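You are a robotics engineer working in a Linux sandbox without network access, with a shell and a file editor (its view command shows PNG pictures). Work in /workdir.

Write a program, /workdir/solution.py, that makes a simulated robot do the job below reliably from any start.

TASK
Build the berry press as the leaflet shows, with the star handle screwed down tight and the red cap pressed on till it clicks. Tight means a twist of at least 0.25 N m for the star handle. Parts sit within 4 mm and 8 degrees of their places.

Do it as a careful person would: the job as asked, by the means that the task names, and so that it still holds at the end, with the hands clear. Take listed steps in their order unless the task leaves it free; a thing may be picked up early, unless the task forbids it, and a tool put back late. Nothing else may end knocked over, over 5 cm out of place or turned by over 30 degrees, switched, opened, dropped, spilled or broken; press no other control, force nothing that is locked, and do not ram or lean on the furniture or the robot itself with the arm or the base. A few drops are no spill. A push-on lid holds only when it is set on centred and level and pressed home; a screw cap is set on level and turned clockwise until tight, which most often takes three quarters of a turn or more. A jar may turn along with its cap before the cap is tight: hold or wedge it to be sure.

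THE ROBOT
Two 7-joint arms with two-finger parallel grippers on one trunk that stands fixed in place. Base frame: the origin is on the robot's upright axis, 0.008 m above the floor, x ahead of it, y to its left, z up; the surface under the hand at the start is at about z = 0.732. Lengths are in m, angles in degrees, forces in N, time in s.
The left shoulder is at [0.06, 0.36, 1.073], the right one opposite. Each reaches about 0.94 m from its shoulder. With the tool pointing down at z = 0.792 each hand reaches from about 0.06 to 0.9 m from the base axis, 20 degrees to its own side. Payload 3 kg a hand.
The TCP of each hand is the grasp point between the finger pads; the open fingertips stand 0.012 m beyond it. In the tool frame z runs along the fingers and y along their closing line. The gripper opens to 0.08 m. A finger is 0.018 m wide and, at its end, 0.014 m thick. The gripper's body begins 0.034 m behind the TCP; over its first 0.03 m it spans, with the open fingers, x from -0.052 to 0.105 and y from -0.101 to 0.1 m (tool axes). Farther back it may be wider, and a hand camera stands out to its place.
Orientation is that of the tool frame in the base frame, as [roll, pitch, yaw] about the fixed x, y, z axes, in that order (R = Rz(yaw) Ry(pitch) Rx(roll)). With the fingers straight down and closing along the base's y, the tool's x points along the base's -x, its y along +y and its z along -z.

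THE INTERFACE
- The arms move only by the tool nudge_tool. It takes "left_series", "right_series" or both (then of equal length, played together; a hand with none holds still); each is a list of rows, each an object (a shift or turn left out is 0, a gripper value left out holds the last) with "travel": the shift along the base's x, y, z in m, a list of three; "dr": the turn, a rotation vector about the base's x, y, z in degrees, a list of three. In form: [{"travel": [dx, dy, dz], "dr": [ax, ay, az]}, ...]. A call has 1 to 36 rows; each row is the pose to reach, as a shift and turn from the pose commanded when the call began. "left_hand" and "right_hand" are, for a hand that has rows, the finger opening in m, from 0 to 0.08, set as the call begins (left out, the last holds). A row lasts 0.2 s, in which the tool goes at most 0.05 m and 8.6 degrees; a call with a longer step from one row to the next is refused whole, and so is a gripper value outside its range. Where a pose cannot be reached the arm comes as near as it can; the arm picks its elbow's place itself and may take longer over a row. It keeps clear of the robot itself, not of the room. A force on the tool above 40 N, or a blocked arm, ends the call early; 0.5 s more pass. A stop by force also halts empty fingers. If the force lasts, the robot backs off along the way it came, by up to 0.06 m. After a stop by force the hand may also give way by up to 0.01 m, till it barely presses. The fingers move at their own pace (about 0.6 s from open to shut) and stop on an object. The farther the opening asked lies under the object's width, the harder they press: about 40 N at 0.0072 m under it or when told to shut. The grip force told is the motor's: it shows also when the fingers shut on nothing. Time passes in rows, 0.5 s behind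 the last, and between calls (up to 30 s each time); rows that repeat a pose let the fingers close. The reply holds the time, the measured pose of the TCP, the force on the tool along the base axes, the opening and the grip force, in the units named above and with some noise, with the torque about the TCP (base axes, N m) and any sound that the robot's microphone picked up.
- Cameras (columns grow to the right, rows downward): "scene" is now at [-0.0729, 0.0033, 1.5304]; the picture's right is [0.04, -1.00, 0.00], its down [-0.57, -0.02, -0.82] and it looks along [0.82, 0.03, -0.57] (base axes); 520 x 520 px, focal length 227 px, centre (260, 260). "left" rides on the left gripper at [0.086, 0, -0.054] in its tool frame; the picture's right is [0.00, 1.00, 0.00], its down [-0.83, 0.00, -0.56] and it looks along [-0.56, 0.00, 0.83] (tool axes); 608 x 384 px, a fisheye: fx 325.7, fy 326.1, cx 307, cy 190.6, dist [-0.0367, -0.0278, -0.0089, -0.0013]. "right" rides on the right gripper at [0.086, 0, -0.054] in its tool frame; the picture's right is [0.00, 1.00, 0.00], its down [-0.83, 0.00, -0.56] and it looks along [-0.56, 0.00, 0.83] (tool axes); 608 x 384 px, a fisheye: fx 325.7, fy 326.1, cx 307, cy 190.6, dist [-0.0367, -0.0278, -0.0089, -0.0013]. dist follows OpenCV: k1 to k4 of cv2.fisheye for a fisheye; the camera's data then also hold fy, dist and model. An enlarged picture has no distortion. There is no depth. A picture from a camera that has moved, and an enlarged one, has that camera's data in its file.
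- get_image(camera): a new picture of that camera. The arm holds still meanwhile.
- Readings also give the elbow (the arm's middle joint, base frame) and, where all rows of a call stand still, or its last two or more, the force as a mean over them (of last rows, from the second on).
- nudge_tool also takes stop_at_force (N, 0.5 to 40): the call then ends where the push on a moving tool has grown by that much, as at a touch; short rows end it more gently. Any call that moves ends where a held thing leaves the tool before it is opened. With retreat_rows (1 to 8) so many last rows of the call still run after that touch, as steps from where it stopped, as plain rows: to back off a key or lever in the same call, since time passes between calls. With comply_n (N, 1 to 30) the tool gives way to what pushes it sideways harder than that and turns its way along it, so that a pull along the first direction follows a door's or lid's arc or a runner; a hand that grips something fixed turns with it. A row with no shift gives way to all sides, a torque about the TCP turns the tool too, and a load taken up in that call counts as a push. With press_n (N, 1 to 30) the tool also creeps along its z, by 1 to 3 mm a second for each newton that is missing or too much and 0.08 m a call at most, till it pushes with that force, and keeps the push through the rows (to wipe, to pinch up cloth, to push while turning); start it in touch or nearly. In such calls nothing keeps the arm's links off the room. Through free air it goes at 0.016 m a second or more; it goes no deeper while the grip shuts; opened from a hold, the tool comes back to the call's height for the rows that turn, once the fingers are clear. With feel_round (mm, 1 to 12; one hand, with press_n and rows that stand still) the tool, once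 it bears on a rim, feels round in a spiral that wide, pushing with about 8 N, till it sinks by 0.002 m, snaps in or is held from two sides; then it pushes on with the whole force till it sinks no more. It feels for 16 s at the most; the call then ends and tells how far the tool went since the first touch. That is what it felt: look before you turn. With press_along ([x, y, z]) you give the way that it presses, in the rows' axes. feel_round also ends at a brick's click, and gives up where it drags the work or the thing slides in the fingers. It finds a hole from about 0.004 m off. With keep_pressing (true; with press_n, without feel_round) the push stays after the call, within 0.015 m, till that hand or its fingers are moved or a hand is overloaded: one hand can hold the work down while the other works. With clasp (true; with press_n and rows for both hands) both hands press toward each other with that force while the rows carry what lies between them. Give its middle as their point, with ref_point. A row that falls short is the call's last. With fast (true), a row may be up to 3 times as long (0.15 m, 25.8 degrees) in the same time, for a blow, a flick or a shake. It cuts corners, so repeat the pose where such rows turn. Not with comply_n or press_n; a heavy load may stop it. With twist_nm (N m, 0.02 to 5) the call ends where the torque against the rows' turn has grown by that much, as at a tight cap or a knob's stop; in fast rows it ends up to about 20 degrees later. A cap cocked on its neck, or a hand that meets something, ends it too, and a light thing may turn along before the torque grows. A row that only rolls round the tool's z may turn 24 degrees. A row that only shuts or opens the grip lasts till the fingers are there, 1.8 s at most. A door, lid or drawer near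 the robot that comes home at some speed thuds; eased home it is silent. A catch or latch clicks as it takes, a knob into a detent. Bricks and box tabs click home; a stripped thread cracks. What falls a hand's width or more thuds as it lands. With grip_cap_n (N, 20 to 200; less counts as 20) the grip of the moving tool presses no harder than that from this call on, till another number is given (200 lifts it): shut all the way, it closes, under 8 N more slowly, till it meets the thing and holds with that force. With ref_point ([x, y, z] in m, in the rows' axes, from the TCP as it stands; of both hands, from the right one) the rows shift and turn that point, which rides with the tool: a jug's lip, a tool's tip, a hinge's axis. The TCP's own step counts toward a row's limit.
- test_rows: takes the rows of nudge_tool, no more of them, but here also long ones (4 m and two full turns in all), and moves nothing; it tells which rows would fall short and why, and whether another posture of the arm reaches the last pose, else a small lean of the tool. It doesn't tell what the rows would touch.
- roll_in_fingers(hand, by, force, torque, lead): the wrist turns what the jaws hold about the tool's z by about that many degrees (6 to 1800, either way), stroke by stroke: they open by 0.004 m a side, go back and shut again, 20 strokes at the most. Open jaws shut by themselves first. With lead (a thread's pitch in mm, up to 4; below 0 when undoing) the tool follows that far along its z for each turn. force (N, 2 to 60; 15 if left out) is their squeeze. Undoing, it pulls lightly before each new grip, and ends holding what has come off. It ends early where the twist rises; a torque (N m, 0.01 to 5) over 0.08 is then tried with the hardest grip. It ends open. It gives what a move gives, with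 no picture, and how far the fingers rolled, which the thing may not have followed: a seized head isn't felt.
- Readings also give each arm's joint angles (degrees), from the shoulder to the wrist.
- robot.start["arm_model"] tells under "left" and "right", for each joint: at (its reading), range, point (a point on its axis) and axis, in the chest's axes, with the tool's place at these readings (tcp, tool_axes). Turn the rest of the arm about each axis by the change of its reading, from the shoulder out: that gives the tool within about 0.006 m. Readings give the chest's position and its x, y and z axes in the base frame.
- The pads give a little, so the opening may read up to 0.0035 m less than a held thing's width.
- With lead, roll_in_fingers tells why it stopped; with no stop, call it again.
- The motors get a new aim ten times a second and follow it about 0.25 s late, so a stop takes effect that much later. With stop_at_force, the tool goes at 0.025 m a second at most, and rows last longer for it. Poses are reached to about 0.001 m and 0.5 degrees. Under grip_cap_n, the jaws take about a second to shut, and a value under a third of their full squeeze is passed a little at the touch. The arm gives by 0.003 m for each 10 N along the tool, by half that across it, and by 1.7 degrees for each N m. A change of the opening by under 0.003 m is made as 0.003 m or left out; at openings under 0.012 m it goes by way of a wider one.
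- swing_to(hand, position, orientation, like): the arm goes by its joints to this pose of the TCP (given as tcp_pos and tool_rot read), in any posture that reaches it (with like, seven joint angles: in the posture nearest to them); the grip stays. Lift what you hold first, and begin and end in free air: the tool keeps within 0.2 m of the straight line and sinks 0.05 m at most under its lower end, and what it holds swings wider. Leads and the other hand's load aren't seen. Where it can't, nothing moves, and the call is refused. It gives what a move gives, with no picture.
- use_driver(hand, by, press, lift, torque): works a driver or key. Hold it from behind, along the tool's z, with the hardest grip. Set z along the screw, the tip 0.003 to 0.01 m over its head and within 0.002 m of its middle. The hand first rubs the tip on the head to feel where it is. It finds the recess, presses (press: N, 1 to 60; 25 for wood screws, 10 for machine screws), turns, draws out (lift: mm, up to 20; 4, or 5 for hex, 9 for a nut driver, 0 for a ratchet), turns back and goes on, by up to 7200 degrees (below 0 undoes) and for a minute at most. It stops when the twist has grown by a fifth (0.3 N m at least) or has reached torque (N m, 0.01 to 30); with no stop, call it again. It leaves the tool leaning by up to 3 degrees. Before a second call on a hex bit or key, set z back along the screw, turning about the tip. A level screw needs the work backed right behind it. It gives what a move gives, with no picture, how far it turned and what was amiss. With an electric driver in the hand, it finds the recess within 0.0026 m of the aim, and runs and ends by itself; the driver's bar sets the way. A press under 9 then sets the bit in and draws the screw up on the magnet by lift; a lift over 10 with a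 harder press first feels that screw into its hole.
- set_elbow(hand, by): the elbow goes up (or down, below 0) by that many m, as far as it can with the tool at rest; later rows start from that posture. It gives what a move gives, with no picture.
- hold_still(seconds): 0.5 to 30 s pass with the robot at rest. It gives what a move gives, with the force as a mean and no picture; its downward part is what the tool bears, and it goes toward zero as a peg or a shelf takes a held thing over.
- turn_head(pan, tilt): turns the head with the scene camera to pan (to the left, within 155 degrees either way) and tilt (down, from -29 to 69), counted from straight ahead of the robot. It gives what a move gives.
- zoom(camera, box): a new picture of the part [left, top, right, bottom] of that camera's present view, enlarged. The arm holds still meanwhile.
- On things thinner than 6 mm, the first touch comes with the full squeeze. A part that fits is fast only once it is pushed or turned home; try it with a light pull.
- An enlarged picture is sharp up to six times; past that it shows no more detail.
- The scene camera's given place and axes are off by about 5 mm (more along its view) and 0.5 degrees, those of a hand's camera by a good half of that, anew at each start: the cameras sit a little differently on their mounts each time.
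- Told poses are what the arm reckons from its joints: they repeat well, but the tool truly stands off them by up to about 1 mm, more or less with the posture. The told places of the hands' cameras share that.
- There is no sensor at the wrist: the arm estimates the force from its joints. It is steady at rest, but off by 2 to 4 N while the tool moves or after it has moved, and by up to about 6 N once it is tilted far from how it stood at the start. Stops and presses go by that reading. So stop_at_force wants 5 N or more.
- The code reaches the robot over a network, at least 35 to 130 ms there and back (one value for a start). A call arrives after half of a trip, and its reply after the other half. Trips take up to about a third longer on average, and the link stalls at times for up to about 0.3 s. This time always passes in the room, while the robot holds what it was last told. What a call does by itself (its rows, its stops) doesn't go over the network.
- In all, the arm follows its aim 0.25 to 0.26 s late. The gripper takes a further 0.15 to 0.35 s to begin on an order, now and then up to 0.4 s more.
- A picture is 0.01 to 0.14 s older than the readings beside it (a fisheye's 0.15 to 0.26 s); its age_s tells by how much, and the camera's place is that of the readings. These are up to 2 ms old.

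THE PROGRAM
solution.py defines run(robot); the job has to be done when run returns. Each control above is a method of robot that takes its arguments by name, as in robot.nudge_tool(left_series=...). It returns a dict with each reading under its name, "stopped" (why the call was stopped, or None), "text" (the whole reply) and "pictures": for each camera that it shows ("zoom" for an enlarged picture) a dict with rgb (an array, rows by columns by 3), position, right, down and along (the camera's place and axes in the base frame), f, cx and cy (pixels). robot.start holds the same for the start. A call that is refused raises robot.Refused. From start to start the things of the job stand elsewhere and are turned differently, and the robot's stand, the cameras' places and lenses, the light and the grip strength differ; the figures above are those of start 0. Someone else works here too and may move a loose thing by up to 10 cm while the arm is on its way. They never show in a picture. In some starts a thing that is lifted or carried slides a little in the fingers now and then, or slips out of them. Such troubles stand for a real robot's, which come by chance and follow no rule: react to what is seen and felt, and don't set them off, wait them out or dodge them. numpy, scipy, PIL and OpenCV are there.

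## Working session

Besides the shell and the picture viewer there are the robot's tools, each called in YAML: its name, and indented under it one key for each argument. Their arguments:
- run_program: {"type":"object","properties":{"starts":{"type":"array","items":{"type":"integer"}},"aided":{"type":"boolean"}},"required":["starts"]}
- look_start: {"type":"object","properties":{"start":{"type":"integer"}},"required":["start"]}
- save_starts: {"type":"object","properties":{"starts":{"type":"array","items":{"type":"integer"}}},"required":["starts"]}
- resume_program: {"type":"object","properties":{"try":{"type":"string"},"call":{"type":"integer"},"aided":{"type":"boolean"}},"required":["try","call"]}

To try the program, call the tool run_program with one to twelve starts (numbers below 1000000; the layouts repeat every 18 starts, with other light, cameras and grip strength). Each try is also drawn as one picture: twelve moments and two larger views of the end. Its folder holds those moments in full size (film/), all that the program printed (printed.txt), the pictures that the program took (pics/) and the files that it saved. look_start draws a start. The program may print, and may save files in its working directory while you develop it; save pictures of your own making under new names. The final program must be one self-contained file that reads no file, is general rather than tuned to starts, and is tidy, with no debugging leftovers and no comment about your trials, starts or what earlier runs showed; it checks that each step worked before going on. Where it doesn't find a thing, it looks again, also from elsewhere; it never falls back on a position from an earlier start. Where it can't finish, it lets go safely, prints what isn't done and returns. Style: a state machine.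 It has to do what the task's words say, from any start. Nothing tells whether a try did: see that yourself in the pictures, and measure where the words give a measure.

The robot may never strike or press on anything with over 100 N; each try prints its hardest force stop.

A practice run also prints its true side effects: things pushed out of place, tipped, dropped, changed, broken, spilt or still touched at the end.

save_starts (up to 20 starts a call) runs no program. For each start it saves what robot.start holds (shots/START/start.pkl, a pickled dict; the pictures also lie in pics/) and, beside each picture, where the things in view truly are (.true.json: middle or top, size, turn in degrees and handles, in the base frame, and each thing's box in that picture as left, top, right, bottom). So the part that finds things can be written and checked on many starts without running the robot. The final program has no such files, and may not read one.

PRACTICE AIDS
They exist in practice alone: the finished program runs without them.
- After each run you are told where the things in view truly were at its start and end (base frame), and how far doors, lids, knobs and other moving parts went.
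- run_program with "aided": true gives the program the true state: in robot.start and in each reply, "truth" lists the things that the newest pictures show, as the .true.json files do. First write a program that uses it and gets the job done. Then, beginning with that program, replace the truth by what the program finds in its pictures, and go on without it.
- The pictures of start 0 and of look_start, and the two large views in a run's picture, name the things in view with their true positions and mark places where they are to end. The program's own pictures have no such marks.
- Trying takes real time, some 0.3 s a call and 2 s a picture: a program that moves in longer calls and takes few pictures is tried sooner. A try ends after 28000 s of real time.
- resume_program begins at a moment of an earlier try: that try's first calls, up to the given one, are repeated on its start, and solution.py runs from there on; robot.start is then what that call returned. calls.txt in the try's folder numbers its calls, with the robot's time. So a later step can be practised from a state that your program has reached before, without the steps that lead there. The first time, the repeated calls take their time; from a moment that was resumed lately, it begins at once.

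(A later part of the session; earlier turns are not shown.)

```bash
cd /workdir; cat src/f_arm.py src/g_scene.py
```

```text
# ------------------------------------------------------------------- the arms

FOREARM_RADIUS = 0.055
WIDE_OPEN = 0.08
HALF_OPEN = 0.056
FINGERTIP = 0.012
CAMERA_MOUNT = shift(0.086, 0, -0.054) @ turn("y", -34.2) @ turn("z", 90)


class Trouble(Exception):
    """A step did not work out."""


class Obstacles:
    """What an arm has to keep clear of."""

    def __init__(self, bench, things):
        self.bench, self.things = bench, things
        self.points = np.vstack([thing.skin for thing in things] + [bench.place])

    def gap(self, body, graze=0.0):
        """The least gap to a thing that moves; it may come nearer to the bench by `graze`."""
        return min(body.gap(self.points).min(), self.bench.gap(body.skin).min() + graze)

    def forearm_gap(self, balls):
        return min(cdist(balls, self.points).min(), self.bench.gap(balls, 0.15).min()) - FOREARM_RADIUS


class Link:
    """The robot and its latest readings."""

    def __init__(self, robot):
        self.robot, self.readings, self.sounds = robot, dict(robot.start), []

    def call(self, control, **arguments):
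        try:
            reply = getattr(self.robot, control)(**arguments)
        except self.robot.Refused as refusal:
            raise Trouble(f"{control} was refused: {refusal}") from refusal
        self.readings.update(reply)
        self.sounds += [row for row in reply["text"].splitlines() if row.startswith("heard")]
        return reply


@dataclass
class Stance:
    """A pose of a tool that is in reach and has room."""
    cost: float = np.inf
    tool: np.ndarray = None
    joints: np.ndarray = None
    lift: float = 0.0       # by how much it had to be raised for that

    def __bool__(self):
        return self.tool is not None


class Arm:
    def __init__(self, link, side):
        self.link, self.side = link, side
        chest = shift(*link.readings["chest position"])
        chest[:3, :3] = np.array(link.readings["chest axes"]).T
        self.linkage = Linkage(link.readings["arm_model"][side], chest)
        self.home = shift(0.42, 0.5 if side == "left" else -0.5, 1.07) @ leaning(180, 0)
        self.mount = Thing(None, np.eye(4))
        self.load = None  # what it holds, with its pose in the tool frame

    def reading(self, name):
        return np.array(self.link.readings[f"{self.side}_{name}"], float)

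    @property
    def pose(self):
        return shift(*self.reading("tcp_pos")) @ turn("xyz", self.reading("tool_rot"))

    @property
    def joints(self):
        return np.radians(self.reading("joint angles"))

    @property
    def opening(self):
        return float(self.reading("width"))

    @property
    def hand(self):
        return Thing(hand_shape(round(self.opening / MM)), self.pose)

    def view(self):
        return View(self.link.call("get_image", camera=self.side)["pictures"][self.side], self.mount, self.hand)

    def gap(self, obstacles, tool, joints, opening, load=None, graze=0.0):
        """The room that the arm, and its load, would have in a pose."""
        gap = obstacles.gap(Thing(hand_shape(round(opening / MM)), tool), graze)
        if gap > 0 and load:
            gap = min(gap, obstacles.gap(Thing(load.shape, tool @ load.pose)))
        if gap > 0:
            gap = min(gap, obstacles.forearm_gap(self.linkage.forearm(joints)) - 6 * MM)
        return gap

    def stance(self, tools, opening, obstacles, lifts, hover, limit=np.inf):
        """The easiest of some poses to come down to from `hover` above, raised as little as need be."""
        best = Stance(limit)
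        hand = hand_shape(round(opening / MM))
        tools = [tool for tool in tools
                 if tool[2, 2] < -0.25 and obstacles.gap(Thing(hand, raised(tool, lifts[-1])), graze=MM) > 1.5 * MM]
        if not tools:
            return Stance()
        postures, strains = self.linkage.solve(tools + [raised(tool, hover) for tool in tools])
        costs = (strains + 0.04 * norm(postures - self.joints, axis=1)).reshape(2, -1).max(0)
        costs += [min(1.2 * norm(change(self.pose, tool)[1]), 0.3) for tool in tools]
        for index in np.argsort(costs):
            if costs[index] >= best.cost:
                break
            for lift in lifts[::-1]:
                tool = raised(tools[index], lift)
                if self.gap(obstacles, tool, postures[index], opening, graze=MM) < 1.5 * MM:
                    break
                room = self.gap(obstacles, tool, postures[index], opening, graze=0.02)
                cost = costs[index] + 60 * (lift - lifts[0]) + 0.5 * np.exp(-room / 0.008)
                if cost < best.cost:
                    best = Stance(cost, tool, postures[index], lift)
        return best or Stance()

    def rows(self, poses):
        rows, spin, start = [], np.zeros(3), self.pose
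        for pose in poses:
            travel, short = change(start, pose)
            spin = min(short, short - 2 * np.pi * unit(short), key=lambda way: norm(way - spin))
            rows.append({"travel": travel.tolist(), "dr": np.degrees(spin).tolist()})
        return {f"{self.side}_series": rows}

    def reaches(self, poses):
        some = poses[::-(len(poses) // 36 + 1)][::-1]
        return "every row is in reach" in self.link.call("test_rows", **self.rows(some))["text"]

    def is_at(self, pose, slack=0.005):
        travel, spin = change(self.pose, pose)
        return norm(travel) + 0.05 * norm(spin) < slack

    def follow(self, poses, opening=None, **options):
        """Go through the poses, till something stops the arm. Gives the last reply."""
        if opening is not None:
            options[f"{self.side}_hand"] = float(np.clip(opening, 0, WIDE_OPEN))
        for first in range(0, len(poses), 30):
            stretch = poses[first:first + 30]
            reply = self.link.call("nudge_tool", **self.rows(stretch), **options)
            if reply["stopped"] or not self.is_at(stretch[-1]):
                break
        return reply

    def move(self, goal, opening=None, step=0.03, **options):
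        """Go straight to a pose and settle there."""
        return self.follow(through([self.pose, goal], step) + [goal] * 2, opening, **options)

    def lower(self, goal, force=9):
        """Go gently to a pose. Tells how far from it a touch has stopped the tool."""
        stopped = self.move(goal, step=0.003, stop_at_force=force)["stopped"]
        return norm(change(self.pose, goal)[0]) if stopped or not self.is_at(goal) else 0.0

    def grip(self, opening):
        self.follow([self.pose] * 5, opening)

    def back_off(self):
        if not self.load:
            self.grip(self.opening + 0.007)
        self.move(raised(self.pose, np.clip(self.home[2, 3] - self.pose[2, 3], 0, 0.05)))

    def raise_elbow(self):
        """Long moves let the elbow sink; all plans count on it being up."""
        _, (points,), _ = self.linkage.forward(self.linkage.solve([self.pose], self.joints)[0])
        sag = float(points[3, 2] - self.reading("elbow")[2])
        if sag > 0.03:
            self.link.call("set_elbow", hand=self.side, by=sag)

    def ways(self, goal, joints, obstacles, opening):
        """Paths up, across and down to a pose that keep clear of everything, the lowest first."""
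        start = self.pose
        for height in max(start[2, 3], goal[2, 3]) + np.arange(0, 0.3, 0.025):
            first, last = raised(start, height - start[2, 3]), raised(goal, height - goal[2, 3])
            (before,), _ = self.linkage.solve([first], self.joints)
            (after,), _ = self.linkage.solve([last], joints)
            postures = spaced(before, after, 0.1)
            tools = self.linkage.forward(postures)[0]
            straight = np.linspace(first[:3, 3], last[:3, 3], len(tools))
            for across in [placed(*pair) for pair in zip(tools, straight)], list(tools):
                if all(self.gap(obstacles, *state, opening, self.load) > 0.015 for state in zip(across, postures)):
                    yield through([start, first]) + through([first, *across[1:-1], last]) + through([last, goal])

    def travel(self, goal, joints, obstacles, opening=None):
        """Go to a pose, in a posture like the given one, over whatever is in between."""
        self.raise_elbow()
        widest = max(self.opening, opening or 0)
        for way in islice(self.ways(goal, joints, obstacles, widest), 6):
            if self.reaches(way):
                stopped = self.follow(way + [goal] * 2, opening)["stopped"]
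                break
        else:
            stopped = self.swing(goal, joints, obstacles) or self.move(goal, opening)["stopped"]
        if stopped or not self.is_at(goal):
            raise Trouble(f"the {self.side} hand did not arrive: {stopped or 'it fell short'}")

    def swing(self, goal, joints, obstacles):
        """Change the posture, high above the work, and end above a pose."""
        height = obstacles.bench.place[2] + 0.36
        self.move(raised(self.pose, max(0, height - self.pose[2, 3])))
        above = raised(goal, max(0, height - goal[2, 3]))
        return self.link.call(
            "swing_to", hand=self.side, position=above[:3, 3].tolist(), like=np.degrees(joints).tolist(),
            orientation=Rotation.from_matrix(above[:3, :3]).as_euler("xyz", degrees=True).tolist())["stopped"]

    def go_home(self, obstacles):
        if not self.is_at(self.home):
            self.travel(self.home, self.linkage.solve([self.home])[0][0], obstacles)

    def go_look(self, target, distance, like, obstacles, asides=(0,)):
        """Bring the camera to where it sees a point, turned much like a given pose.

        The point is seen at one of the angles `asides` to the right of the picture's middle.
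        """
        tools, costs = [], []
        turned = [like] + [leaning(*angles) for angles in product(range(0, 360, 30), (0, 20, 40, 60))]
        for tool, side, farther in product(turned, asides, (0, 0.04, 0.09)):
            camera = tool @ CAMERA_MOUNT @ turn("y", side)
            eye = target - (distance + farther) * camera[:3, 2]
            tools.append(nudged(tool, eye - camera[:3, 3]))
            hidden = any(thing.hides(target[None], eye)[0] for thing in obstacles.things)
            costs.append(2 * norm(change(like, tool)[1]) + 10 * farther + 5 * hidden)
        postures, strains = self.linkage.solve(np.array(tools))
        for index in np.argsort(costs + strains)[:np.isfinite(strains).sum()]:
            if self.gap(obstacles, tools[index], postures[index], WIDE_OPEN, self.load) > 0.02:
                return self.travel(tools[index], postures[index], obstacles, None if self.load else WIDE_OPEN)
        raise Trouble(f"the {self.side} hand finds no place to look from")


# ------------------------------------------------------------------ the scene

class Scene:
    """Where the board, the pan and the parts are. A part that is lost or held has no pose."""

    TILE = 88   # an enlarged picture of so many pixels is still sharp

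    def __init__(self, link):
        self.link, self.mount = link, Thing(None, np.eye(4))
        self.bench, self.rack = Thing(Shape(BOARD, TABLE, BEHIND_BOARD)), Thing(RACK)
        self.pan = Part(PAN.shape, kind=PAN)
        self.parts = [Part(kind.shape, kind=kind) for kind in [STAVE] * 8 + [HOOP, PLATE, SPACER, WASHER, HANDLE, CAP]]

    def first(self, kind):
        return next(part for part in self.parts if part.kind is kind)

    def things(self, *apart):
        return [thing for thing in (self.rack, self.pan, *self.parts) if thing.pose is not None and thing not in apart]

    def obstacles(self, *apart):
        return Obstacles(self.bench, self.things(*apart))

    def glance(self):
        return View(self.link.call("get_image", camera="scene")["pictures"]["scene"], self.mount)

    def overview(self):
        """The head camera's view of all that the arms can reach, put together from enlarged pictures."""
        whole = self.glance()
        corners = whole.project(np.vstack([lattice((0.36, 1.02), (-0.66, 0.66), [0.73]), [0.9, 0, 0.95]]))
        count = np.minimum(np.ceil(np.ptp(corners, axis=0) / self.TILE), whole.corner // self.TILE).astype(int)
        first = (corners.min(0) + corners.max(0) - count * self.TILE) / 2
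        left, top = np.clip(first, 0, whole.corner - count * self.TILE).astype(int).tolist()
        tiles = [[self.link.call("zoom", camera="scene", box=[x, y, x + self.TILE, y + self.TILE])["pictures"]["zoom"]
                  for x in range(left, left + count[0] * self.TILE, self.TILE)]
                 for y in range(top, top + count[1] * self.TILE, self.TILE)]
        rgb = np.vstack([np.hstack([tile["rgb"] for tile in row]) for row in tiles])
        return View({**tiles[0][0], "rgb": rgb}, self.mount)

    def find_pan(self, view):
        known = self.pan.pose is not None
        middle = self.pan.place if known else np.array([0.7, 0, 0.745])
        spots = middle + lattice(spaced(-0.26, 0.26, 0.005), spaced(-0.32, 0.32, 0.005), [0])
        found = Thing(PAN.shape, next(likely_poses([view], PAN.shape, facing((0, 15, 30)), spots, 1)))
        share = fit(Doubt(found, (5, 5, 1), (0.01, 0.01, 8)), [view], [])
        if (share if known else locate(found, view, [])) < PAN.clarity:
            raise Trouble("the pan is not to be seen")
        self.move_pan(found.pose)
        self.orient_pan([view])

    def orient_pan(self, views):
        """The slots look alike; the spout and the posts tell which way round the pan stands."""
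        def shown(pose):
            return sum(agreement(Thing(SPOUT_AND_POSTS, pose), [view], []) for view in views)
        self.pan.pose = max((self.pan.pose @ turned for turned in turns(8)), key=shown)

    def move_pan(self, pose):
        for part in self.parts:
            if part.mounted:
                part.pose = pose @ inv(self.pan.pose) @ part.pose
        self.pan.pose = pose

    def track_pan(self, views, hidden_by=(), slack=1):
        """Correct the pan's pose a little. Tells whether it is still there."""
        found = Thing(PAN.shape, self.pan.pose)
        others = [*self.things(self.pan), *hidden_by]
        there = fit(Doubt(found, (2 * slack, 2 * slack, 0.5), (0.01, 0.01, slack)), views, others) > PAN.clarity
        if there:
            self.move_pan(found.pose)
        return there

    def find_board(self, view):
        spots = self.pan.place + lattice(*[spaced(-0.18, 0.18, 0.006)] * 2, [0])
        lies = facing(range(-24, 25, 2))
        boards = [Thing(BOARD_WITH_STAVES, pose) for pose in likely_poses([view], BOARD_WITH_STAVES, lies, spots, 2)]
        shares = [fit(Doubt(board, (4, 4, 0.2), (0.01, 0.01, 1)), [view], [self.pan]) for board in boards]
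        if max(shares) < 0.5:
            raise Trouble("the board with the staves is not to be seen")
        self.bench.pose = self.rack.pose = boards[np.argmax(shares)].pose
        for stave, holder in zip(self.parts, HOLDERS):
            stave.pose = self.rack.pose @ holder

    def find_leaflet(self, views):
        """The leaflet stands behind the board. Unless it is found, the arms keep out of all that room."""
        spots = carry(self.bench.pose, lattice(spaced(0.21, 0.36, 0.004), spaced(-0.4, 0, 0.004), [-9 * MM]))
        lies = facing(bearing(self.bench.pose[:3, 0]) + np.arange(-12, 13))
        leaflet = Thing(LEAFLET, next(likely_poses(views, LEAFLET, lies, spots, 1)))
        if fit(Doubt(leaflet, (4, 4, 0.2), (0.01, 0.01, 1)), views, []) > 0.55:
            room = Block(1.035 * LEAFLET_CORNERS, inv(self.bench.pose) @ leaflet.pose @ shift(-0.01))
            self.bench.shape = Shape(BOARD, TABLE, room)

    def align_rack(self, part):
        """A stave that was measured in its holder tells more exactly where the rack is."""
        off = min((part.place - carry(self.rack.pose, holder[:3, 3]) for holder in HOLDERS), key=norm)
        if norm(off) < 5 * MM:
            self.rack.pose = nudged(self.rack.pose, off / 2)

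    def stands(self, kind):
        """Free places to put a part down, in groups: upright, tipped so that it falls upright, and lying.

        A stave only stands in the rack. All else goes on the table before the board.
        """
        obstacles = self.obstacles(self.rack)
        for tilt in (0, -90) if kind is STAVE else (0, 25, -90):
            poses = [shift(-0.21, y, -9 * MM) @ grounded(kind.shape, turn("zyz", (roll, tilt, heading)))
                     for y, heading, roll in product((0, -0.14, 0.14), (-45, 45), (0, 90) if kind is STAVE else [0])]
            stands = [Thing(kind.shape, self.rack.pose @ pose) for pose in (poses if tilt or kind is not STAVE else HOLDERS)]
            yield [stand.pose for stand in stands if obstacles.gap(stand, graze=0.03) > 0.01]

    def spots(self, views, step):
        """Points of the board and the table that the views show."""
        spots = lattice(spaced(-0.36, 0.3, step), spaced(-0.53, 0.53, step), [0.0])
        spots = spots[self.bench.shape.gap(spots + [-0.01, 0, MM]) > 0]
        spots[:, 2] -= TABLE.gap(spots) * (BOARD.gap(spots) > MM)
        spots = carry(self.bench.pose, spots)
        return spots[np.all([view.shows(spots) & (view.scale(spots) > 700) for view in views], 0)]

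    def lost(self, kind):
        return [part for part in self.parts if part.kind is kind and part.pose is None]

    def search(self, kind, views, lies, spots, known, guesses=()):
        """Look for the lost parts of a kind near some guesses, and on spots where no known thing shows."""
        rough = [view.without(known) for view in views]
        poses = [*guesses, *(part.last_seen for part in self.lost(kind) if part.last_seen is not None)]
        poses += likely_poses(rough, kind.shape, lies, spots, 4 ** len(views)) if len(spots) else ()
        shares, spin = {}, 3 ** len(views) if kind is HOOP else 12
        for trial in (Thing(kind.shape, pose) for pose in poses):
            shares[trial] = fit(Doubt(trial, (4, 4, 2 * len(views)), spin), views, self.things())
        for trial in sorted(shares, key=shares.get, reverse=True):
            sunk = -Thing(GROUND, self.bench.pose).gap(trial.skin).min(initial=0)
            new = all(norm(thing.place - trial.place) > 0.012 for thing in self.things())
            free = sunk < 5.5 * MM and trial.gap(self.obstacles(self.rack).points).min() > -3.5 * MM
            if shares[trial] > kind.clarity + 0.08 and new and free and self.lost(kind):
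                self.lost(kind)[0].pose = nudged(trial.pose, sunk * unit(views[0].eye - trial.place))

    def search_nearby(self, kind, views, point):
        """Look round a point for parts that lie any way up, also on the rack, the pan or their seats."""
        spots = self.spots(views, 5.5 * MM)
        spots = spots[norm((spots - point)[:, :2], axis=1) < 0.2]
        on_rack = spots[self.rack.gap(spots) < 0.025] + 0.011 * UP
        on_pan = spots[norm(spots - self.pan.place, axis=1) < 0.09] + 0.027 * UP
        seats = [raised(self.pan.pose @ seat, height) for seat in kind.seats for height in (kind.proud, kind.drop / 2)]
        self.search(kind, views, any_rests(kind), np.vstack([spots, on_rack, on_pan]), self.things(self.rack, self.pan),
                    seats if len(on_pan) and kind is not STAVE else ())

    def take_stock(self, view, apart=None):
        """See which loose parts are still where they were, and look for the others upright."""
        loose = [part for part in self.parts if not part.mounted and part is not apart]
        for part in loose:
            if part.pose is not None:
                trial, others = Thing(part.shape, part.pose), self.things(part)
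                if len(view.edges(trial, others)) > 40 and fit(Doubt(trial, 2, 1), [view], others) < 0.5:
                    part.lose(part.pose)
        for part in sorted(loose, key=lambda part: -part.shape.size):
            if part.pose is None and part.kind is not STAVE:
                upright = [grounded(part.shape, pose) for pose in facing(range(0, 360 // len(part.kind.turns), 20))]
                self.search(part.kind, [view], upright, self.spots([view], 4 * MM), self.things())

    def free_seats(self, part):
        """The seats for a part in which no other one was seen, those far from the rack first."""
        others = [Thing(other.shape, other.last_seen if other.pose is None else other.pose)
                  for other in self.parts if other.kind is part.kind and other is not part]
        seats = [seat for seat in part.kind.seats
                 if all(other.gap(carry(self.pan.pose @ seat, 0.7 * part.shape.skin)).min() > 2 * MM for other in others)]
        return sorted(seats, key=lambda seat: (inv(self.rack.pose) @ self.pan.pose @ seat)[1, 3])

    def nearest_seat(self, part):
        return min(part.kind.seats, key=lambda seat: norm(carry(self.pan.pose, seat[:3, 3]) - part.place))

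    def misfit(self, part):
        """How far a part is beside and above its seat, and by how much it leans."""
        off = inv(self.pan.pose @ self.nearest_seat(part)) @ part.pose
        lean = min(angle((off @ turned)[:3, 2], UP) for turned in part.kind.turns)
        return norm(off[:2, 3]), off[2, 3], lean

    def is_on(self, part):
        """Whether a part is near enough to its seat for the work to go on."""
        limits = {HOOP: (10 * MM, 35 * MM, 20), PLATE: (3.5 * MM, 45 * MM, 7)}
        return all(np.less(self.misfit(part), limits.get(part.kind, (3.5 * MM, part.kind.proud + 3 * MM, 7))))
```

```bash
cd /workdir; head -c 29000 src/h_build.py
```

```text
# ---------------------------------------------------------- the state machine

HOVER = 0.05        # how far above a grip the hand waits
MARGIN = 0.010      # how far above its guide a part waits
LET_GO = 0.007      # how much wider than a part the fingers let go of it
SQUEEZE = 0.004     # how far the hands aim into a hoop that they clasp
TIGHT = 0.42        # the twist that the handle is given, in N m


def clasping(heading, lean):
    """A half-open hand beside the hoop, with a corner of each fingertip on the middle of its wall."""
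    tool = leaning(heading, lean)
    corners = carry(tool, lattice((-0.009, 0.009), [0], [FINGERTIP]))
    wall = np.sqrt(HOOP.shape.high[0] ** 2 - (HALF_OPEN / 2) ** 2)
    return placed(tool, [wall, 0, 0] - corners[corners[:, 0].argmin()])


def squeezing(clasp, depth):
    """A clasp that aims into the hoop's wall."""
    return nudged(clasp, -depth * unit(clasp[:3, 3] * [1, 1, 0]))


def pushing(clasp):
    """A clasp moved up, so that the fingertips' slanted ends bear on the hoop's rim."""
    return nudged(clasp, HOOP.shape.high[2] * UP + 0.006 * clasp[:3, 0] * np.sign(clasp[2, 0]))


CLASPS = [clasping(0, -26), clasping(0, -38), clasping(180, 50)]


class Build:
    """Each state is a method that does one step, checks it and returns the next state."""

    TRIES = 10

    def __init__(self, robot):
        self.link = Link(robot)
        self.scene = Scene(self.link)
        self.arms = [Arm(self.link, side) for side in ("left", "right")]
        self.part = self.hold = self.grasp = None
        self.fallback, self.setbacks, self.failed_holds = self.survey, 0, []

    def run(self):
        state = self.survey
        while state:
            try:
                state = state()
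            except Trouble as trouble:
                print(f"{state.__name__}: {trouble}")
                self.setbacks += 3 if "passed its limit" in str(trouble) else 1
                state = self.recover if self.setbacks < self.TRIES else self.give_up

    # Helpers

    def use(self, arm):
        for other in self.arms:
            if other is not arm:
                other.go_home(self.scene.obstacles())
        self.arm = arm or self.arm

    def look_at(self, part, like, *asides):
        top = part.place + UP * (part.skin[:, 2].max() - part.place[2] + MM)
        self.arm.go_look(top, 0.12 + part.shape.size / 2.5, like, self.scene.obstacles(), asides)
        return self.arm.view()

    def look_over(self, point):
        """Two wide views of what lies round a point, by the nearer arm; from other sides after setbacks."""
        self.use(min(self.arms, key=lambda arm: norm(point - arm.linkage.shoulder)))
        target, views = np.r_[point[:2], self.scene.bench.place[2] + 0.05], []
        for side in ((-60, 60), (-90, 10), (-10, 90))[self.setbacks // 2 % 3]:
            like = leaning(bearing(point - self.arm.linkage.shoulder) + side, 56)
            self.arm.go_look(target, 0.25, like, self.scene.obstacles())
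            views.append(self.arm.view())
        return views

    def measure(self, part, views, travel, spin):
        """Fit a part to the views. If they don't show it, it counts as lost."""
        doubt = Doubt(part, travel, spin)
        share = fit(doubt, views, self.scene.things())
        in_shade = part.kind is PLATE and self.scene.is_on(part)
        if share < part.kind.clarity / (3 if in_shade else 1):
            part.lose(doubt.start)
            raise Trouble(f"the {part.kind.name} is not where it should be")

    def check_seat(self, part, fall=0.0):
        """Look at a part that may have fallen some way towards its seat, and tell its misfit."""
        part.pose = raised(part.pose, -0.7 * fall)
        views = [self.look_at(part, self.arm.pose, aside) for aside in (-20, 20)]
        self.scene.track_pan(views)
        self.measure(part, views, (2, 2, 2 + 0.4 * fall / MM), (5, 5, 20 if part.kind is HANDLE else 2))
        return self.scene.misfit(part)

    def pick_stance(self, arm, part, hold):
        tools = [part.pose @ turned @ hold.tool for turned in part.kind.turns]
        return arm.stance(tools, hold.opening, self.scene.obstacles(part), MM * np.arange(4), HOVER)

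    def put_stance(self, arm, part, hold, limit=np.inf):
        """The stance in which a part gets to the first free seat that its hold allows."""
        kind, obstacles = part.kind, self.scene.obstacles(part)
        for seat in self.scene.free_seats(part):
            tools = [self.scene.pan.pose @ seat @ turned @ hold.tool for turned in kind.turns]
            stance = arm.stance(tools, hold.width + LET_GO, obstacles, spaced(kind.proud + MM, kind.drop, 1.5 * MM),
                                kind.entry + MARGIN, limit)
            if stance:
                return stance
        return Stance()

    def park_stance(self, stands, arm, part, hold, limit=np.inf):
        """The stance in which a part is put down on one of some stands, to be taken anew."""
        tools = [stand @ turned @ hold.tool for stand in stands for turned in part.kind.turns]
        return arm.stance(tools, hold.width + LET_GO, self.scene.obstacles(part), MM * np.arange(1, 9), HOVER, limit)

    def choose(self, part):
        """The arm, hold and grasp that get a part to its seat most easily, or else to a handier place."""
        grasps = cache(lambda arm, hold: self.pick_stance(arm, part, hold))
        for goal_stance in self.put_stance, *(partial(self.park_stance, some) for some in self.scene.stands(part.kind)):
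            least, choice = np.inf, None
            for hold, arm in product(sorted(part.kind.holds, key=lambda hold: hold.cost), self.arms):
                cost = hold.cost + 0.7 * (arm is not self.arm) + self.failed_holds.count(hold)
                if cost < least:
                    cost += grasps(arm, hold).cost
                if cost < least:
                    cost += goal_stance(arm, part, hold, least - cost).cost
                if cost < least:
                    least, choice = cost, (arm, hold, grasps(arm, hold))
            if choice:
                return choice
        return None

    def plan(self, part):
        choice = self.choose(part)
        if not choice:
            raise Trouble(f"there is no way to take the {part.kind.name}")
        arm, self.hold, self.grasp = choice
        self.use(arm)

    def hover_pose(self, tool):
        """Where the open fingers wait before they go down on both sides of a part."""
        return nudged(tool, HOVER * unit(UP - tool[2, 1] * tool[:3, 1]))

    def take(self, part, tool, hold):
        """Go down from the hover, and close the fingers on a part."""
        self.arm.move(nudged(tool, 0.6 * change(tool, self.hover_pose(tool))[0]), hold.opening)
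        if self.arm.lower(tool) > 3 * MM:
            raise Trouble(f"the hand met something on its way to the {part.kind.name}")
        self.arm.grip(0)
        self.check_grip(part, hold.width)

    def check_grip(self, part, width):
        if not max(width - 4.5 * MM, 1.5 * MM) < self.arm.opening < width + 2.5 * MM:
            raise Trouble(f"the {part.kind.name} is not in the fingers")

    def check_load(self):
        """See how the part sits in the fingers. Gives the view and the part as it hangs there."""
        arm, things = self.arm, self.scene.things()
        self.check_grip(self.part, self.hold.width)
        view = arm.view()
        still, slid, swung = (Thing(arm.load.shape, arm.pose @ arm.load.pose) for _ in range(3))
        shares = {still: fit(Doubt(still, (1, 0.4, 1), 0.4, arm.pose), [view], things) + 0.06,
                  slid: fit(Doubt(slid, (4, 0.4, 4), (1, 8, 1), arm.pose), [view], things),
                  swung: fit(Doubt(swung, (5, 1, 5), 14, arm.pose), [view], things) - 0.12}
        held = max(shares, key=shares.get)
        if shares[held] < 0.4:
            raise Trouble(f"the {self.part.kind.name} is not to be made out in the fingers")
        arm.load.pose = inv(arm.pose) @ held.pose
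        self.hold = Hold(inv(arm.load.pose), self.hold.width, 0)
        return view, held

    def set_down(self, stance, entry):
        """Lower the part and let go of it, if it gets down to where it is guided."""
        part, arm = self.part, self.arm
        self.link.sounds.clear()
        guided = entry - stance.lift - 5 * MM
        short = arm.lower(stance.tool)
        if short > guided and part.kind is STAVE:
            arm.follow([arm.pose] * 2, press_n=8, feel_round=5, press_along=(-UP).tolist())
            short = arm.pose[2, 3] - stance.tool[2, 3]
        elif guided > short > 3 * MM:
            short = arm.lower(stance.tool, 12)
        self.check_grip(part, self.hold.width)
        if short > max(guided, 1.5 * MM):
            arm.move(raised(arm.pose, MARGIN))
            raise Trouble(f"the {part.kind.name} caught on its way down")
        part.pose, arm.load = arm.pose @ arm.load.pose, None
        arm.grip(self.hold.width + LET_GO)
        arm.move(raised(arm.pose, HOVER), step=0.012)

    def take_stock(self):
        """Take the hands away and see with the head camera what has moved."""
        self.use(None)
        view = self.scene.overview()
        if not self.scene.track_pan([view]):
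            self.scene.find_pan(view)
        missed = self.part.pose is None and self.part.last_seen is not None
        self.scene.take_stock(view, self.part if missed else None)

    def stand_over(self, tools, opening, *touched, lifts=(0,)):
        """Hover over the easiest of some poses. Gives that pose."""
        obstacles = self.scene.obstacles(*touched)
        stances = {arm: arm.stance(tools, opening, obstacles, lifts, HOVER) for arm in self.arms}
        arm = min(stances, key=lambda arm: stances[arm].cost + 0.5 * (arm is not self.arm))
        if not stances[arm]:
            raise Trouble("neither arm gets there")
        self.use(arm)
        arm.travel(raised(stances[arm].tool, HOVER), stances[arm].joints, self.scene.obstacles(), opening)
        return stances[arm].tool

    def clasp_stances(self, pose, hoop):
        """For each arm its stance, on opposite sides of the hoop; the arm that is at the press comes first."""
        obstacles, choices = self.scene.obstacles(hoop), []
        arms = sorted(self.arms, key=lambda arm: arm is not self.arm)
        for heading in np.arange(45, 136, 15) - bearing(pose[:3, 0]):
            sides = {arm: pose @ turn("z", heading + 180 * (arm.side == "right")) for arm in arms}
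            choices.append({arm: arm.stance(side @ CLASPS, HALF_OPEN, obstacles, [0], HOVER) for arm, side in sides.items()})
        stances = min(choices, key=lambda choice: sum(stance.cost for stance in choice.values()))
        if not all(stances.values()):
            raise Trouble("the hands do not both get to the hoop")
        return stances

    def work_both_hands(self, hoop, start, path):
        """Clasp the hoop, which is at `start`, from two sides, and lead each hand along the path of its clasp."""
        series = {}
        for arm, stance in self.clasp_stances(start, hoop).items():
            tools = path(inv(start) @ stance.tool)
            things = self.scene.things() + [other.hand for other in self.arms if other is not arm]
            arm.travel(raised(tools[0], HOVER), stance.joints, Obstacles(self.scene.bench, things), HALF_OPEN)
            arm.move(tools[0], step=0.008)
            count = 35 // (len(tools) - 1)
            series |= arm.rows([nudged(first, *np.multiply(change(first, second), min(row / (count - 1), 1)))
                                for first, second in zip(tools, tools[1:]) for row in range(1, count + 1)])
        self.link.call("nudge_tool", **series)
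        for arm in self.arms:
            arm.move(raised(arm.pose, HOVER), step=0.012)
        self.use(self.arm)

    def check_hoop(self, slack):
        """Look at the hoop, which may hang anywhere along the staves. Tells whether it is in its place."""
        hoop = self.scene.first(HOOP)
        hoop.pose = raised(self.scene.pan.pose @ hoop.seat, HOOP.drop)
        beside, above, lean = self.check_seat(hoop, HOOP.drop)
        hoop.done = np.hypot(beside, above) < slack and lean < 4
        return hoop.done

    def hardship(self, pans):
        """For each pose of the pan, the strain of the hardest reach that building on it takes."""
        def easiest(arm, tools):
            poses = (np.array(pans)[:, None] @ tools).reshape(-1, 4, 4)
            return arm.linkage.solve(poses)[1].reshape(len(pans), -1).min(1)
        left, right = self.arms
        upright = [shift(z=0.23) @ turned @ leaning(0, 0) for turned in turns(3)]
        plate = [shift(z=0.21) @ turned @ PLATE.holds[0].tool for turned in turns(8)]
        jobs = [easiest(left, [seat @ turned @ STAVE.holds[0].tool for turned in turns(2)]) for seat in STAVE.seats]
        jobs += [easiest(right, plate), np.minimum(easiest(left, upright), easiest(right, upright))]
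        return np.max(jobs, 0)

    def best_stand(self):
        """Where on the board the pan is easy to work on and clear of the next part, without moving it needlessly."""
        scene, pan = self.scene, self.scene.pan
        clutter = scene.obstacles(pan, *(part for part in scene.parts if part.mounted)).points[:-1]
        stands, costs = [pan.pose], [-0.8]
        for spot in carry(scene.bench.pose, lattice(spaced(-0.08, 0.04, 0.01), spaced(-0.08, 0.06, 0.01), [0])):
            stand = placed(pan.pose, [*spot[:2], pan.place[2]])
            room = min(Thing(PAN.shape, pose).gap(clutter).min() for pose in through([pan.pose, stand], 0.02))
            if room > 6 * MM:
                stands.append(stand)
                costs.append(4 * norm(spot - pan.place) + 10 * (0.03 - room))
        if self.part:
            costs = costs + 150 * np.maximum(0.13 - cdist(np.array(stands)[:, :3, 3], self.part.skin).min(1), 0)
        return stands[np.argmin(self.hardship(stands) + costs)]

    # States: getting ready

    def survey(self):
        for arm in self.arms:
            arm.move(arm.home)
        view = self.scene.overview()
        self.scene.find_pan(view)
        self.scene.find_board(view)
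        return self.calibrate

    def calibrate(self):
        """Look at the pan from all round, to learn its place and how the cameras sit."""
        scene, views = self.scene, []
        for arm in self.arms:
            ahead = bearing(scene.pan.place - arm.linkage.shoulder)
            for heading, lean in (-80, 0), (-35, 72), (35, 72), (80, 0):
                arm.go_look(scene.pan.place + 0.06 * UP, 0.26, leaning(ahead + heading, lean), scene.obstacles())
                views.append(arm.view())
            arm.go_home(scene.obstacles())
        overview = scene.overview()
        if calibrate(scene.pan, [overview, *views], scene.things()) < PAN.clarity + 0.12:
            raise Trouble("the views of the pan do not agree")
        scene.orient_pan(views)
        scene.find_board(overview)
        scene.find_leaflet([scene.glance(), overview])
        scene.take_stock(overview)
        return self.arrange

    def arrange(self):
        """Slide the heavy pan by its spindle, if its slots are out of easy reach or a part lies too close to it."""
        scene, pan, (hold,) = self.scene, self.scene.pan, PAN.holds
        stand = self.best_stand()
        if stand is pan.pose:
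            return self.drag if self.part else self.next_part
        tools = [pan.pose @ turned @ hold.tool for turned in PAN.turns]
        tool = self.stand_over(tools, hold.opening, lifts=spaced(0, 0.06, 0.005))
        if not scene.track_pan([self.arm.view()]):
            raise Trouble("the pan is not where it was")
        self.take(pan, tool, hold)
        start = self.arm.pose
        self.arm.move(nudged(start, stand[:3, 3] - pan.place + 2 * MM * UP), step=0.003)
        scene.move_pan(nudged(pan.pose, change(start, self.arm.pose)[0] * [1, 1, 0]))
        self.arm.grip(hold.opening)
        self.arm.move(raised(self.arm.pose, pan.place[2] + 0.2 - start[2, 3]))
        if not scene.track_pan([self.look_at(pan, self.arm.pose, aside) for aside in (-15, 15)], slack=3):
            raise Trouble("the pan is not where it was slid")
        if np.isinf(self.hardship([pan.pose])[0]):
            raise Trouble("the pan is still out of reach")
        return self.next_part

    # States: one part after the other

    def next_part(self):
        """Go on in the leaflet's order. Of the staves, take one that has fallen, or else the handiest."""
        def effort(part):
            if part.pose is None or part.kind is not STAVE:
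                return np.inf
            if abs(part.pose[2, 2]) < 0.97:
                return 0 if self.choose(part) else 100
            return min(99, *(self.pick_stance(arm, part, part.kind.holds[0]).cost for arm in self.arms))
        self.fallback = self.find
        due = [part for part in self.scene.parts if not part.done]
        if not due:
            return self.finish
        self.part = part = min((part for part in due if part.kind is due[0].kind), key=effort)
        if part.pose is None:
            return self.find
        if part.mounted:
            return {HOOP: self.settle, HANDLE: self.screw, CAP: self.press}[part.kind]
        if self.scene.is_on(part):
            return self.inspect
        if self.choose(part):
            return self.approach
        beside_pan = norm((part.place - self.scene.pan.place)[:2]) > PAN.shape.high[0]
        return self.arrange if beside_pan else self.drag

    def find(self):
        """See what has moved. Look for lost parts where they were last, then all over the table."""
        scene, kind = self.scene, self.part.kind
        self.take_stock()
        places = list(carry(scene.bench.pose, lattice((0.1, -0.16), (0.13, -0.13, 0.39, -0.39), [0])))
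        for part in scene.lost(kind):
            if part.last_seen is not None:
                last = part.last_seen[:3, 3]
                places = [last] + sorted(places, key=lambda place: norm(place - last))
        for place in places:
            if scene.lost(kind):
                scene.search_nearby(kind, self.look_over(place), place)
        if all(part.mounted or part.pose is None for part in scene.parts if part.kind is kind) and scene.lost(kind):
            raise Trouble(f"the {kind.name} is not to be seen")
        return self.next_part

    def drag(self):
        """Slide a part that no grip gets to into the open, under the shut fingertips."""
        part, start = self.part, self.part.pose
        top = shift(*part.place[:2], part.skin[:, 2].max() + FINGERTIP + 2 * MM)
        part.lose(start)
        tool = self.stand_over([top @ leaning(*angles) for angles in product(range(0, 360, 15), (0, -20, 40))], 0)
        obstacles, slides = self.scene.obstacles(), [np.zeros(3)]
        least = min(Thing(part.shape, start).gap(obstacles.points).min(), 0) - 1.5 * MM
        for heading in range(0, 360, 10):
            for slide in spaced(np.zeros(3), polar(0.08, heading), 0.005):
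                if (Thing(part.shape, nudged(start, slide)).gap(obstacles.points).min() < least
                        or obstacles.gap(Thing(hand_shape(0), nudged(tool, slide)), graze=0.01) < 1.5 * MM):
                    break
                slides.append(slide)
        ends = start[:3, 3] + slides
        slide = slides[np.minimum(cdist(ends, obstacles.points).min(1), obstacles.bench.gap(ends + 0.15 * UP, 0.15)).argmax()]
        self.arm.lower(raised(tool, -0.015), 7)
        self.arm.move(nudged(self.arm.pose, slide), step=0.004, press_n=7, press_along=(-UP).tolist())
        part.lose(nudged(start, slide))
        raise Trouble(f"the {part.kind.name} had to be slid into the open")

    def approach(self):
        """Measure the part from two sides, the second time from right above the grip."""
        part = self.part
        large = part.kind in (STAVE, HOOP)
        self.plan(part)
        views = [self.look_at(part, self.grasp.tool, -30, 30)]
        self.measure(part, views, 4 if large else (7, 7, 4), 3 if large else 12)
        for _ in range(4):
            self.plan(part)
            hover = self.hover_pose(self.grasp.tool)
            if len(views) > 1 and self.arm.is_at(hover, 0.012):
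                return self.pick
            self.arm.travel(hover, self.grasp.joints, self.scene.obstacles(), self.hold.width + 0.028)
            views.append(self.arm.view())
            self.measure(part, views, 3, 2 if large else 6)
        raise Trouble(f"no grip on the {part.kind.name} could be settled on")

    def pick(self):
        part, arm = self.part, self.arm
        self.scene.align_rack(part)
        self.failed_holds.append(self.hold)
        self.take(part, self.grasp.tool, self.hold)
        self.failed_holds.clear()
        arm.load = Thing(part.shape, inv(arm.pose) @ raised(self.grasp.tool, -self.grasp.lift) @ inv(self.hold.tool))
        part.lose(part.pose)
        arm.move(raised(arm.pose, 0.035), step=0.006)
        return self.carry

    def carry(self):
        """Bring the part over its seat, till a picture shows the two in line."""
        part, arm = self.part, self.arm
        self.check_load()
        for looks in range(5):
            self.grasp = self.put_stance(arm, part, self.hold)
            if not self.grasp:
                return self.park
            hover = raised(self.grasp.tool, part.kind.entry + MARGIN - self.grasp.lift)
            if looks and arm.is_at(hover, 0.004):
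                arm.move(raised(hover, -MARGIN / 2))
                return self.insert
            if arm.is_at(hover, 0.03):
                arm.move(hover, step=0.01)
            else:
                arm.travel(hover, self.grasp.joints, self.scene.obstacles())
            view, held = self.check_load()
            if not self.scene.track_pan([view], [held]):
                self.take_stock()
        raise Trouble(f"the {part.kind.name} could not be lined up with its seat")

    def insert(self):
        self.set_down(self.grasp, self.part.kind.entry)
        return self.inspect

    def inspect(self):
        """See whether the part has gone down to its seat."""
        scene, part = self.scene, self.part
        beside, above, _ = self.check_seat(part, scene.misfit(part)[1] - part.kind.proud)
        if not scene.is_on(part):
            raise Trouble(f"the {part.kind.name} is {beside / MM:.0f} mm beside and {above / MM:.0f} mm above its seat")
        part.seat = scene.nearest_seat(part)
        if part.kind is PLATE:  # leaning staves may hold it up till the spacer comes down on it
            part.pose = scene.pan.pose @ part.seat
        part.mounted, part.done, self.setbacks = True, part.kind not in (HOOP, HANDLE, CAP), 0
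        return self.next_part

    def park(self):
        """Put the part down, to take it anew with a better grip."""
        part, arm = self.part, self.arm
        for stands in self.scene.stands(part.kind):
            stance = self.park_stance(stands, arm, part, self.hold)
            if stance:
                arm.travel(raised(stance.tool, 0.03), stance.joints, self.scene.obstacles())
                self.set_down(stance, STAVE.entry - 3 * MM)
                part.lose(part.pose)
                raise Trouble(f"the {part.kind.name} needs another grip")
        raise Trouble(f"there is no place to put the {part.kind.name} down")

    # States: fastening

    def settle(self):
        """The hoop tends to catch on the staves. Both hands push it down, and centre it on its posts."""
        def push_down(clasp):
            poses = raised(askew, 0.012), askew, raised(seat, -5.5 * MM)
            return [pose @ pushing(clasp) for pose in poses] + [raised(seat, 0.01) @ squeezing(pushing(clasp), -LET_GO)]

        def centre(clasp):
            centred = raised(seat, 3 * MM)
            poses = askew, placed(seat, [*hoop.place[:2], centred[2, 3]]), centred, raised(seat, -MM)
            return [askew @ squeezing(clasp, -LET_GO), *(pose @ squeezing(clasp, SQUEEZE) for pose in poses),
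                    seat @ squeezing(clasp, -LET_GO)]

        hoop = self.part
        for slack in MM * np.array([2.2, 2.4, 2.8, 3.4]):
            seat = self.scene.pan.pose @ hoop.seat
            askew = nudged(placed(seat, hoop.place), spin=np.cross(UP, hoop.pose[:3, 2]) * np.sign(hoop.pose[2, 2]))
            self.work_both_hands(hoop, askew, push_down if self.scene.misfit(hoop)[1] > 1.8 * MM else centre)
            if self.check_hoop(slack):
                return self.next_part
        raise Trouble("the hoop does not settle on its posts")

    def screw(self):
        part, pan, hold = self.part, self.scene.pan, HANDLE.holds[0]
        upright = shift(*pan.place[:2], part.place[2] + 5 * MM) @ turn("z", bearing(part.pose[:3, 0]))
        tool = self.stand_over([upright @ turned @ leaning(0, 0) for turned in turns(6)], hold.opening, part)
        self.take(part, tool, hold)
        for _ in range(6):
            reply = self.link.call("roll_in_fingers", hand=self.arm.side, by=720, force=30, torque=TIGHT, lead=1.25)
            if reply["stopped"]:
                break
            self.arm.move(shift(*pan.place[:2], self.arm.pose[2, 3]) @ leaning(bearing(self.arm.pose[:3, 0]), 0))
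        self.arm.move(raised(self.arm.pose, HOVER), WIDE_OPEN, step=0.01)
        above = self.check_seat(part, self.scene.misfit(part)[1])[1]
        if "torque asked for" not in (reply["stopped"] or "") or above > 3.5 * MM:
            raise Trouble("the star handle is not down tight")
        part.done = True
        return self.next_part

    def press(self):
        part, pan = self.part, self.scene.pan
        top = pan.pose @ part.seat @ shift(z=CAP.shape.high[2] + CAP.proud + FINGERTIP)
        tool = self.stand_over([top @ turned @ leaning(0, 0) for turned in turns(12)], 0, part, pan)
        self.arm.lower(raised(tool, 2 * MM))
        free = self.arm.reading("contact_force")[2]
        for _ in range(14):
            clicked = any("snap" in sound or "click" in sound for sound in self.link.sounds)
            if clicked or self.arm.reading("contact_force")[2] - free > 32:
                break
            self.arm.move(raised(self.arm.pose, -1.5 * MM))
        self.arm.move(raised(self.arm.pose, HOVER))
        if self.check_seat(part)[1] > 3 * MM or not clicked:
            raise Trouble("the red cap has not clicked home")
        part.done = True
        return self.next_part

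    # States: ends and mishaps

    def finish(self):
        """See that the hoop has kept its place, and take the hands away."""
        if not self.check_hoop(3.4 * MM):
            raise Trouble("the hoop has shifted")
        self.use(None)
        print("The press is built.")

    def recover(self):
        """Get the hand clear, and take the work up again."""
        arm = self.arm
        if arm.load and arm.opening < 1.5 * MM:
            self.part.lose(arm.pose @ arm.load.pose)
            arm.load = None
        arm.back_off()
        if arm.load:
            return self.carry if self.setbacks % 3 else self.park
        return self.fallback

    def give_up(self):
        """Put down what is held, take the hands away and tell what is left."""
        for step in [self.park] * bool(self.arm.load) + [self.arm.back_off, lambda: self.use(None)]:
            try:
                step()
            except Trouble as trouble:
                print(trouble)
        print("Not done:", ", ".join(part.kind.name for part in self.scene.parts if not part.done) or "the last look")


def run(robot):
    Build(robot).run()
```

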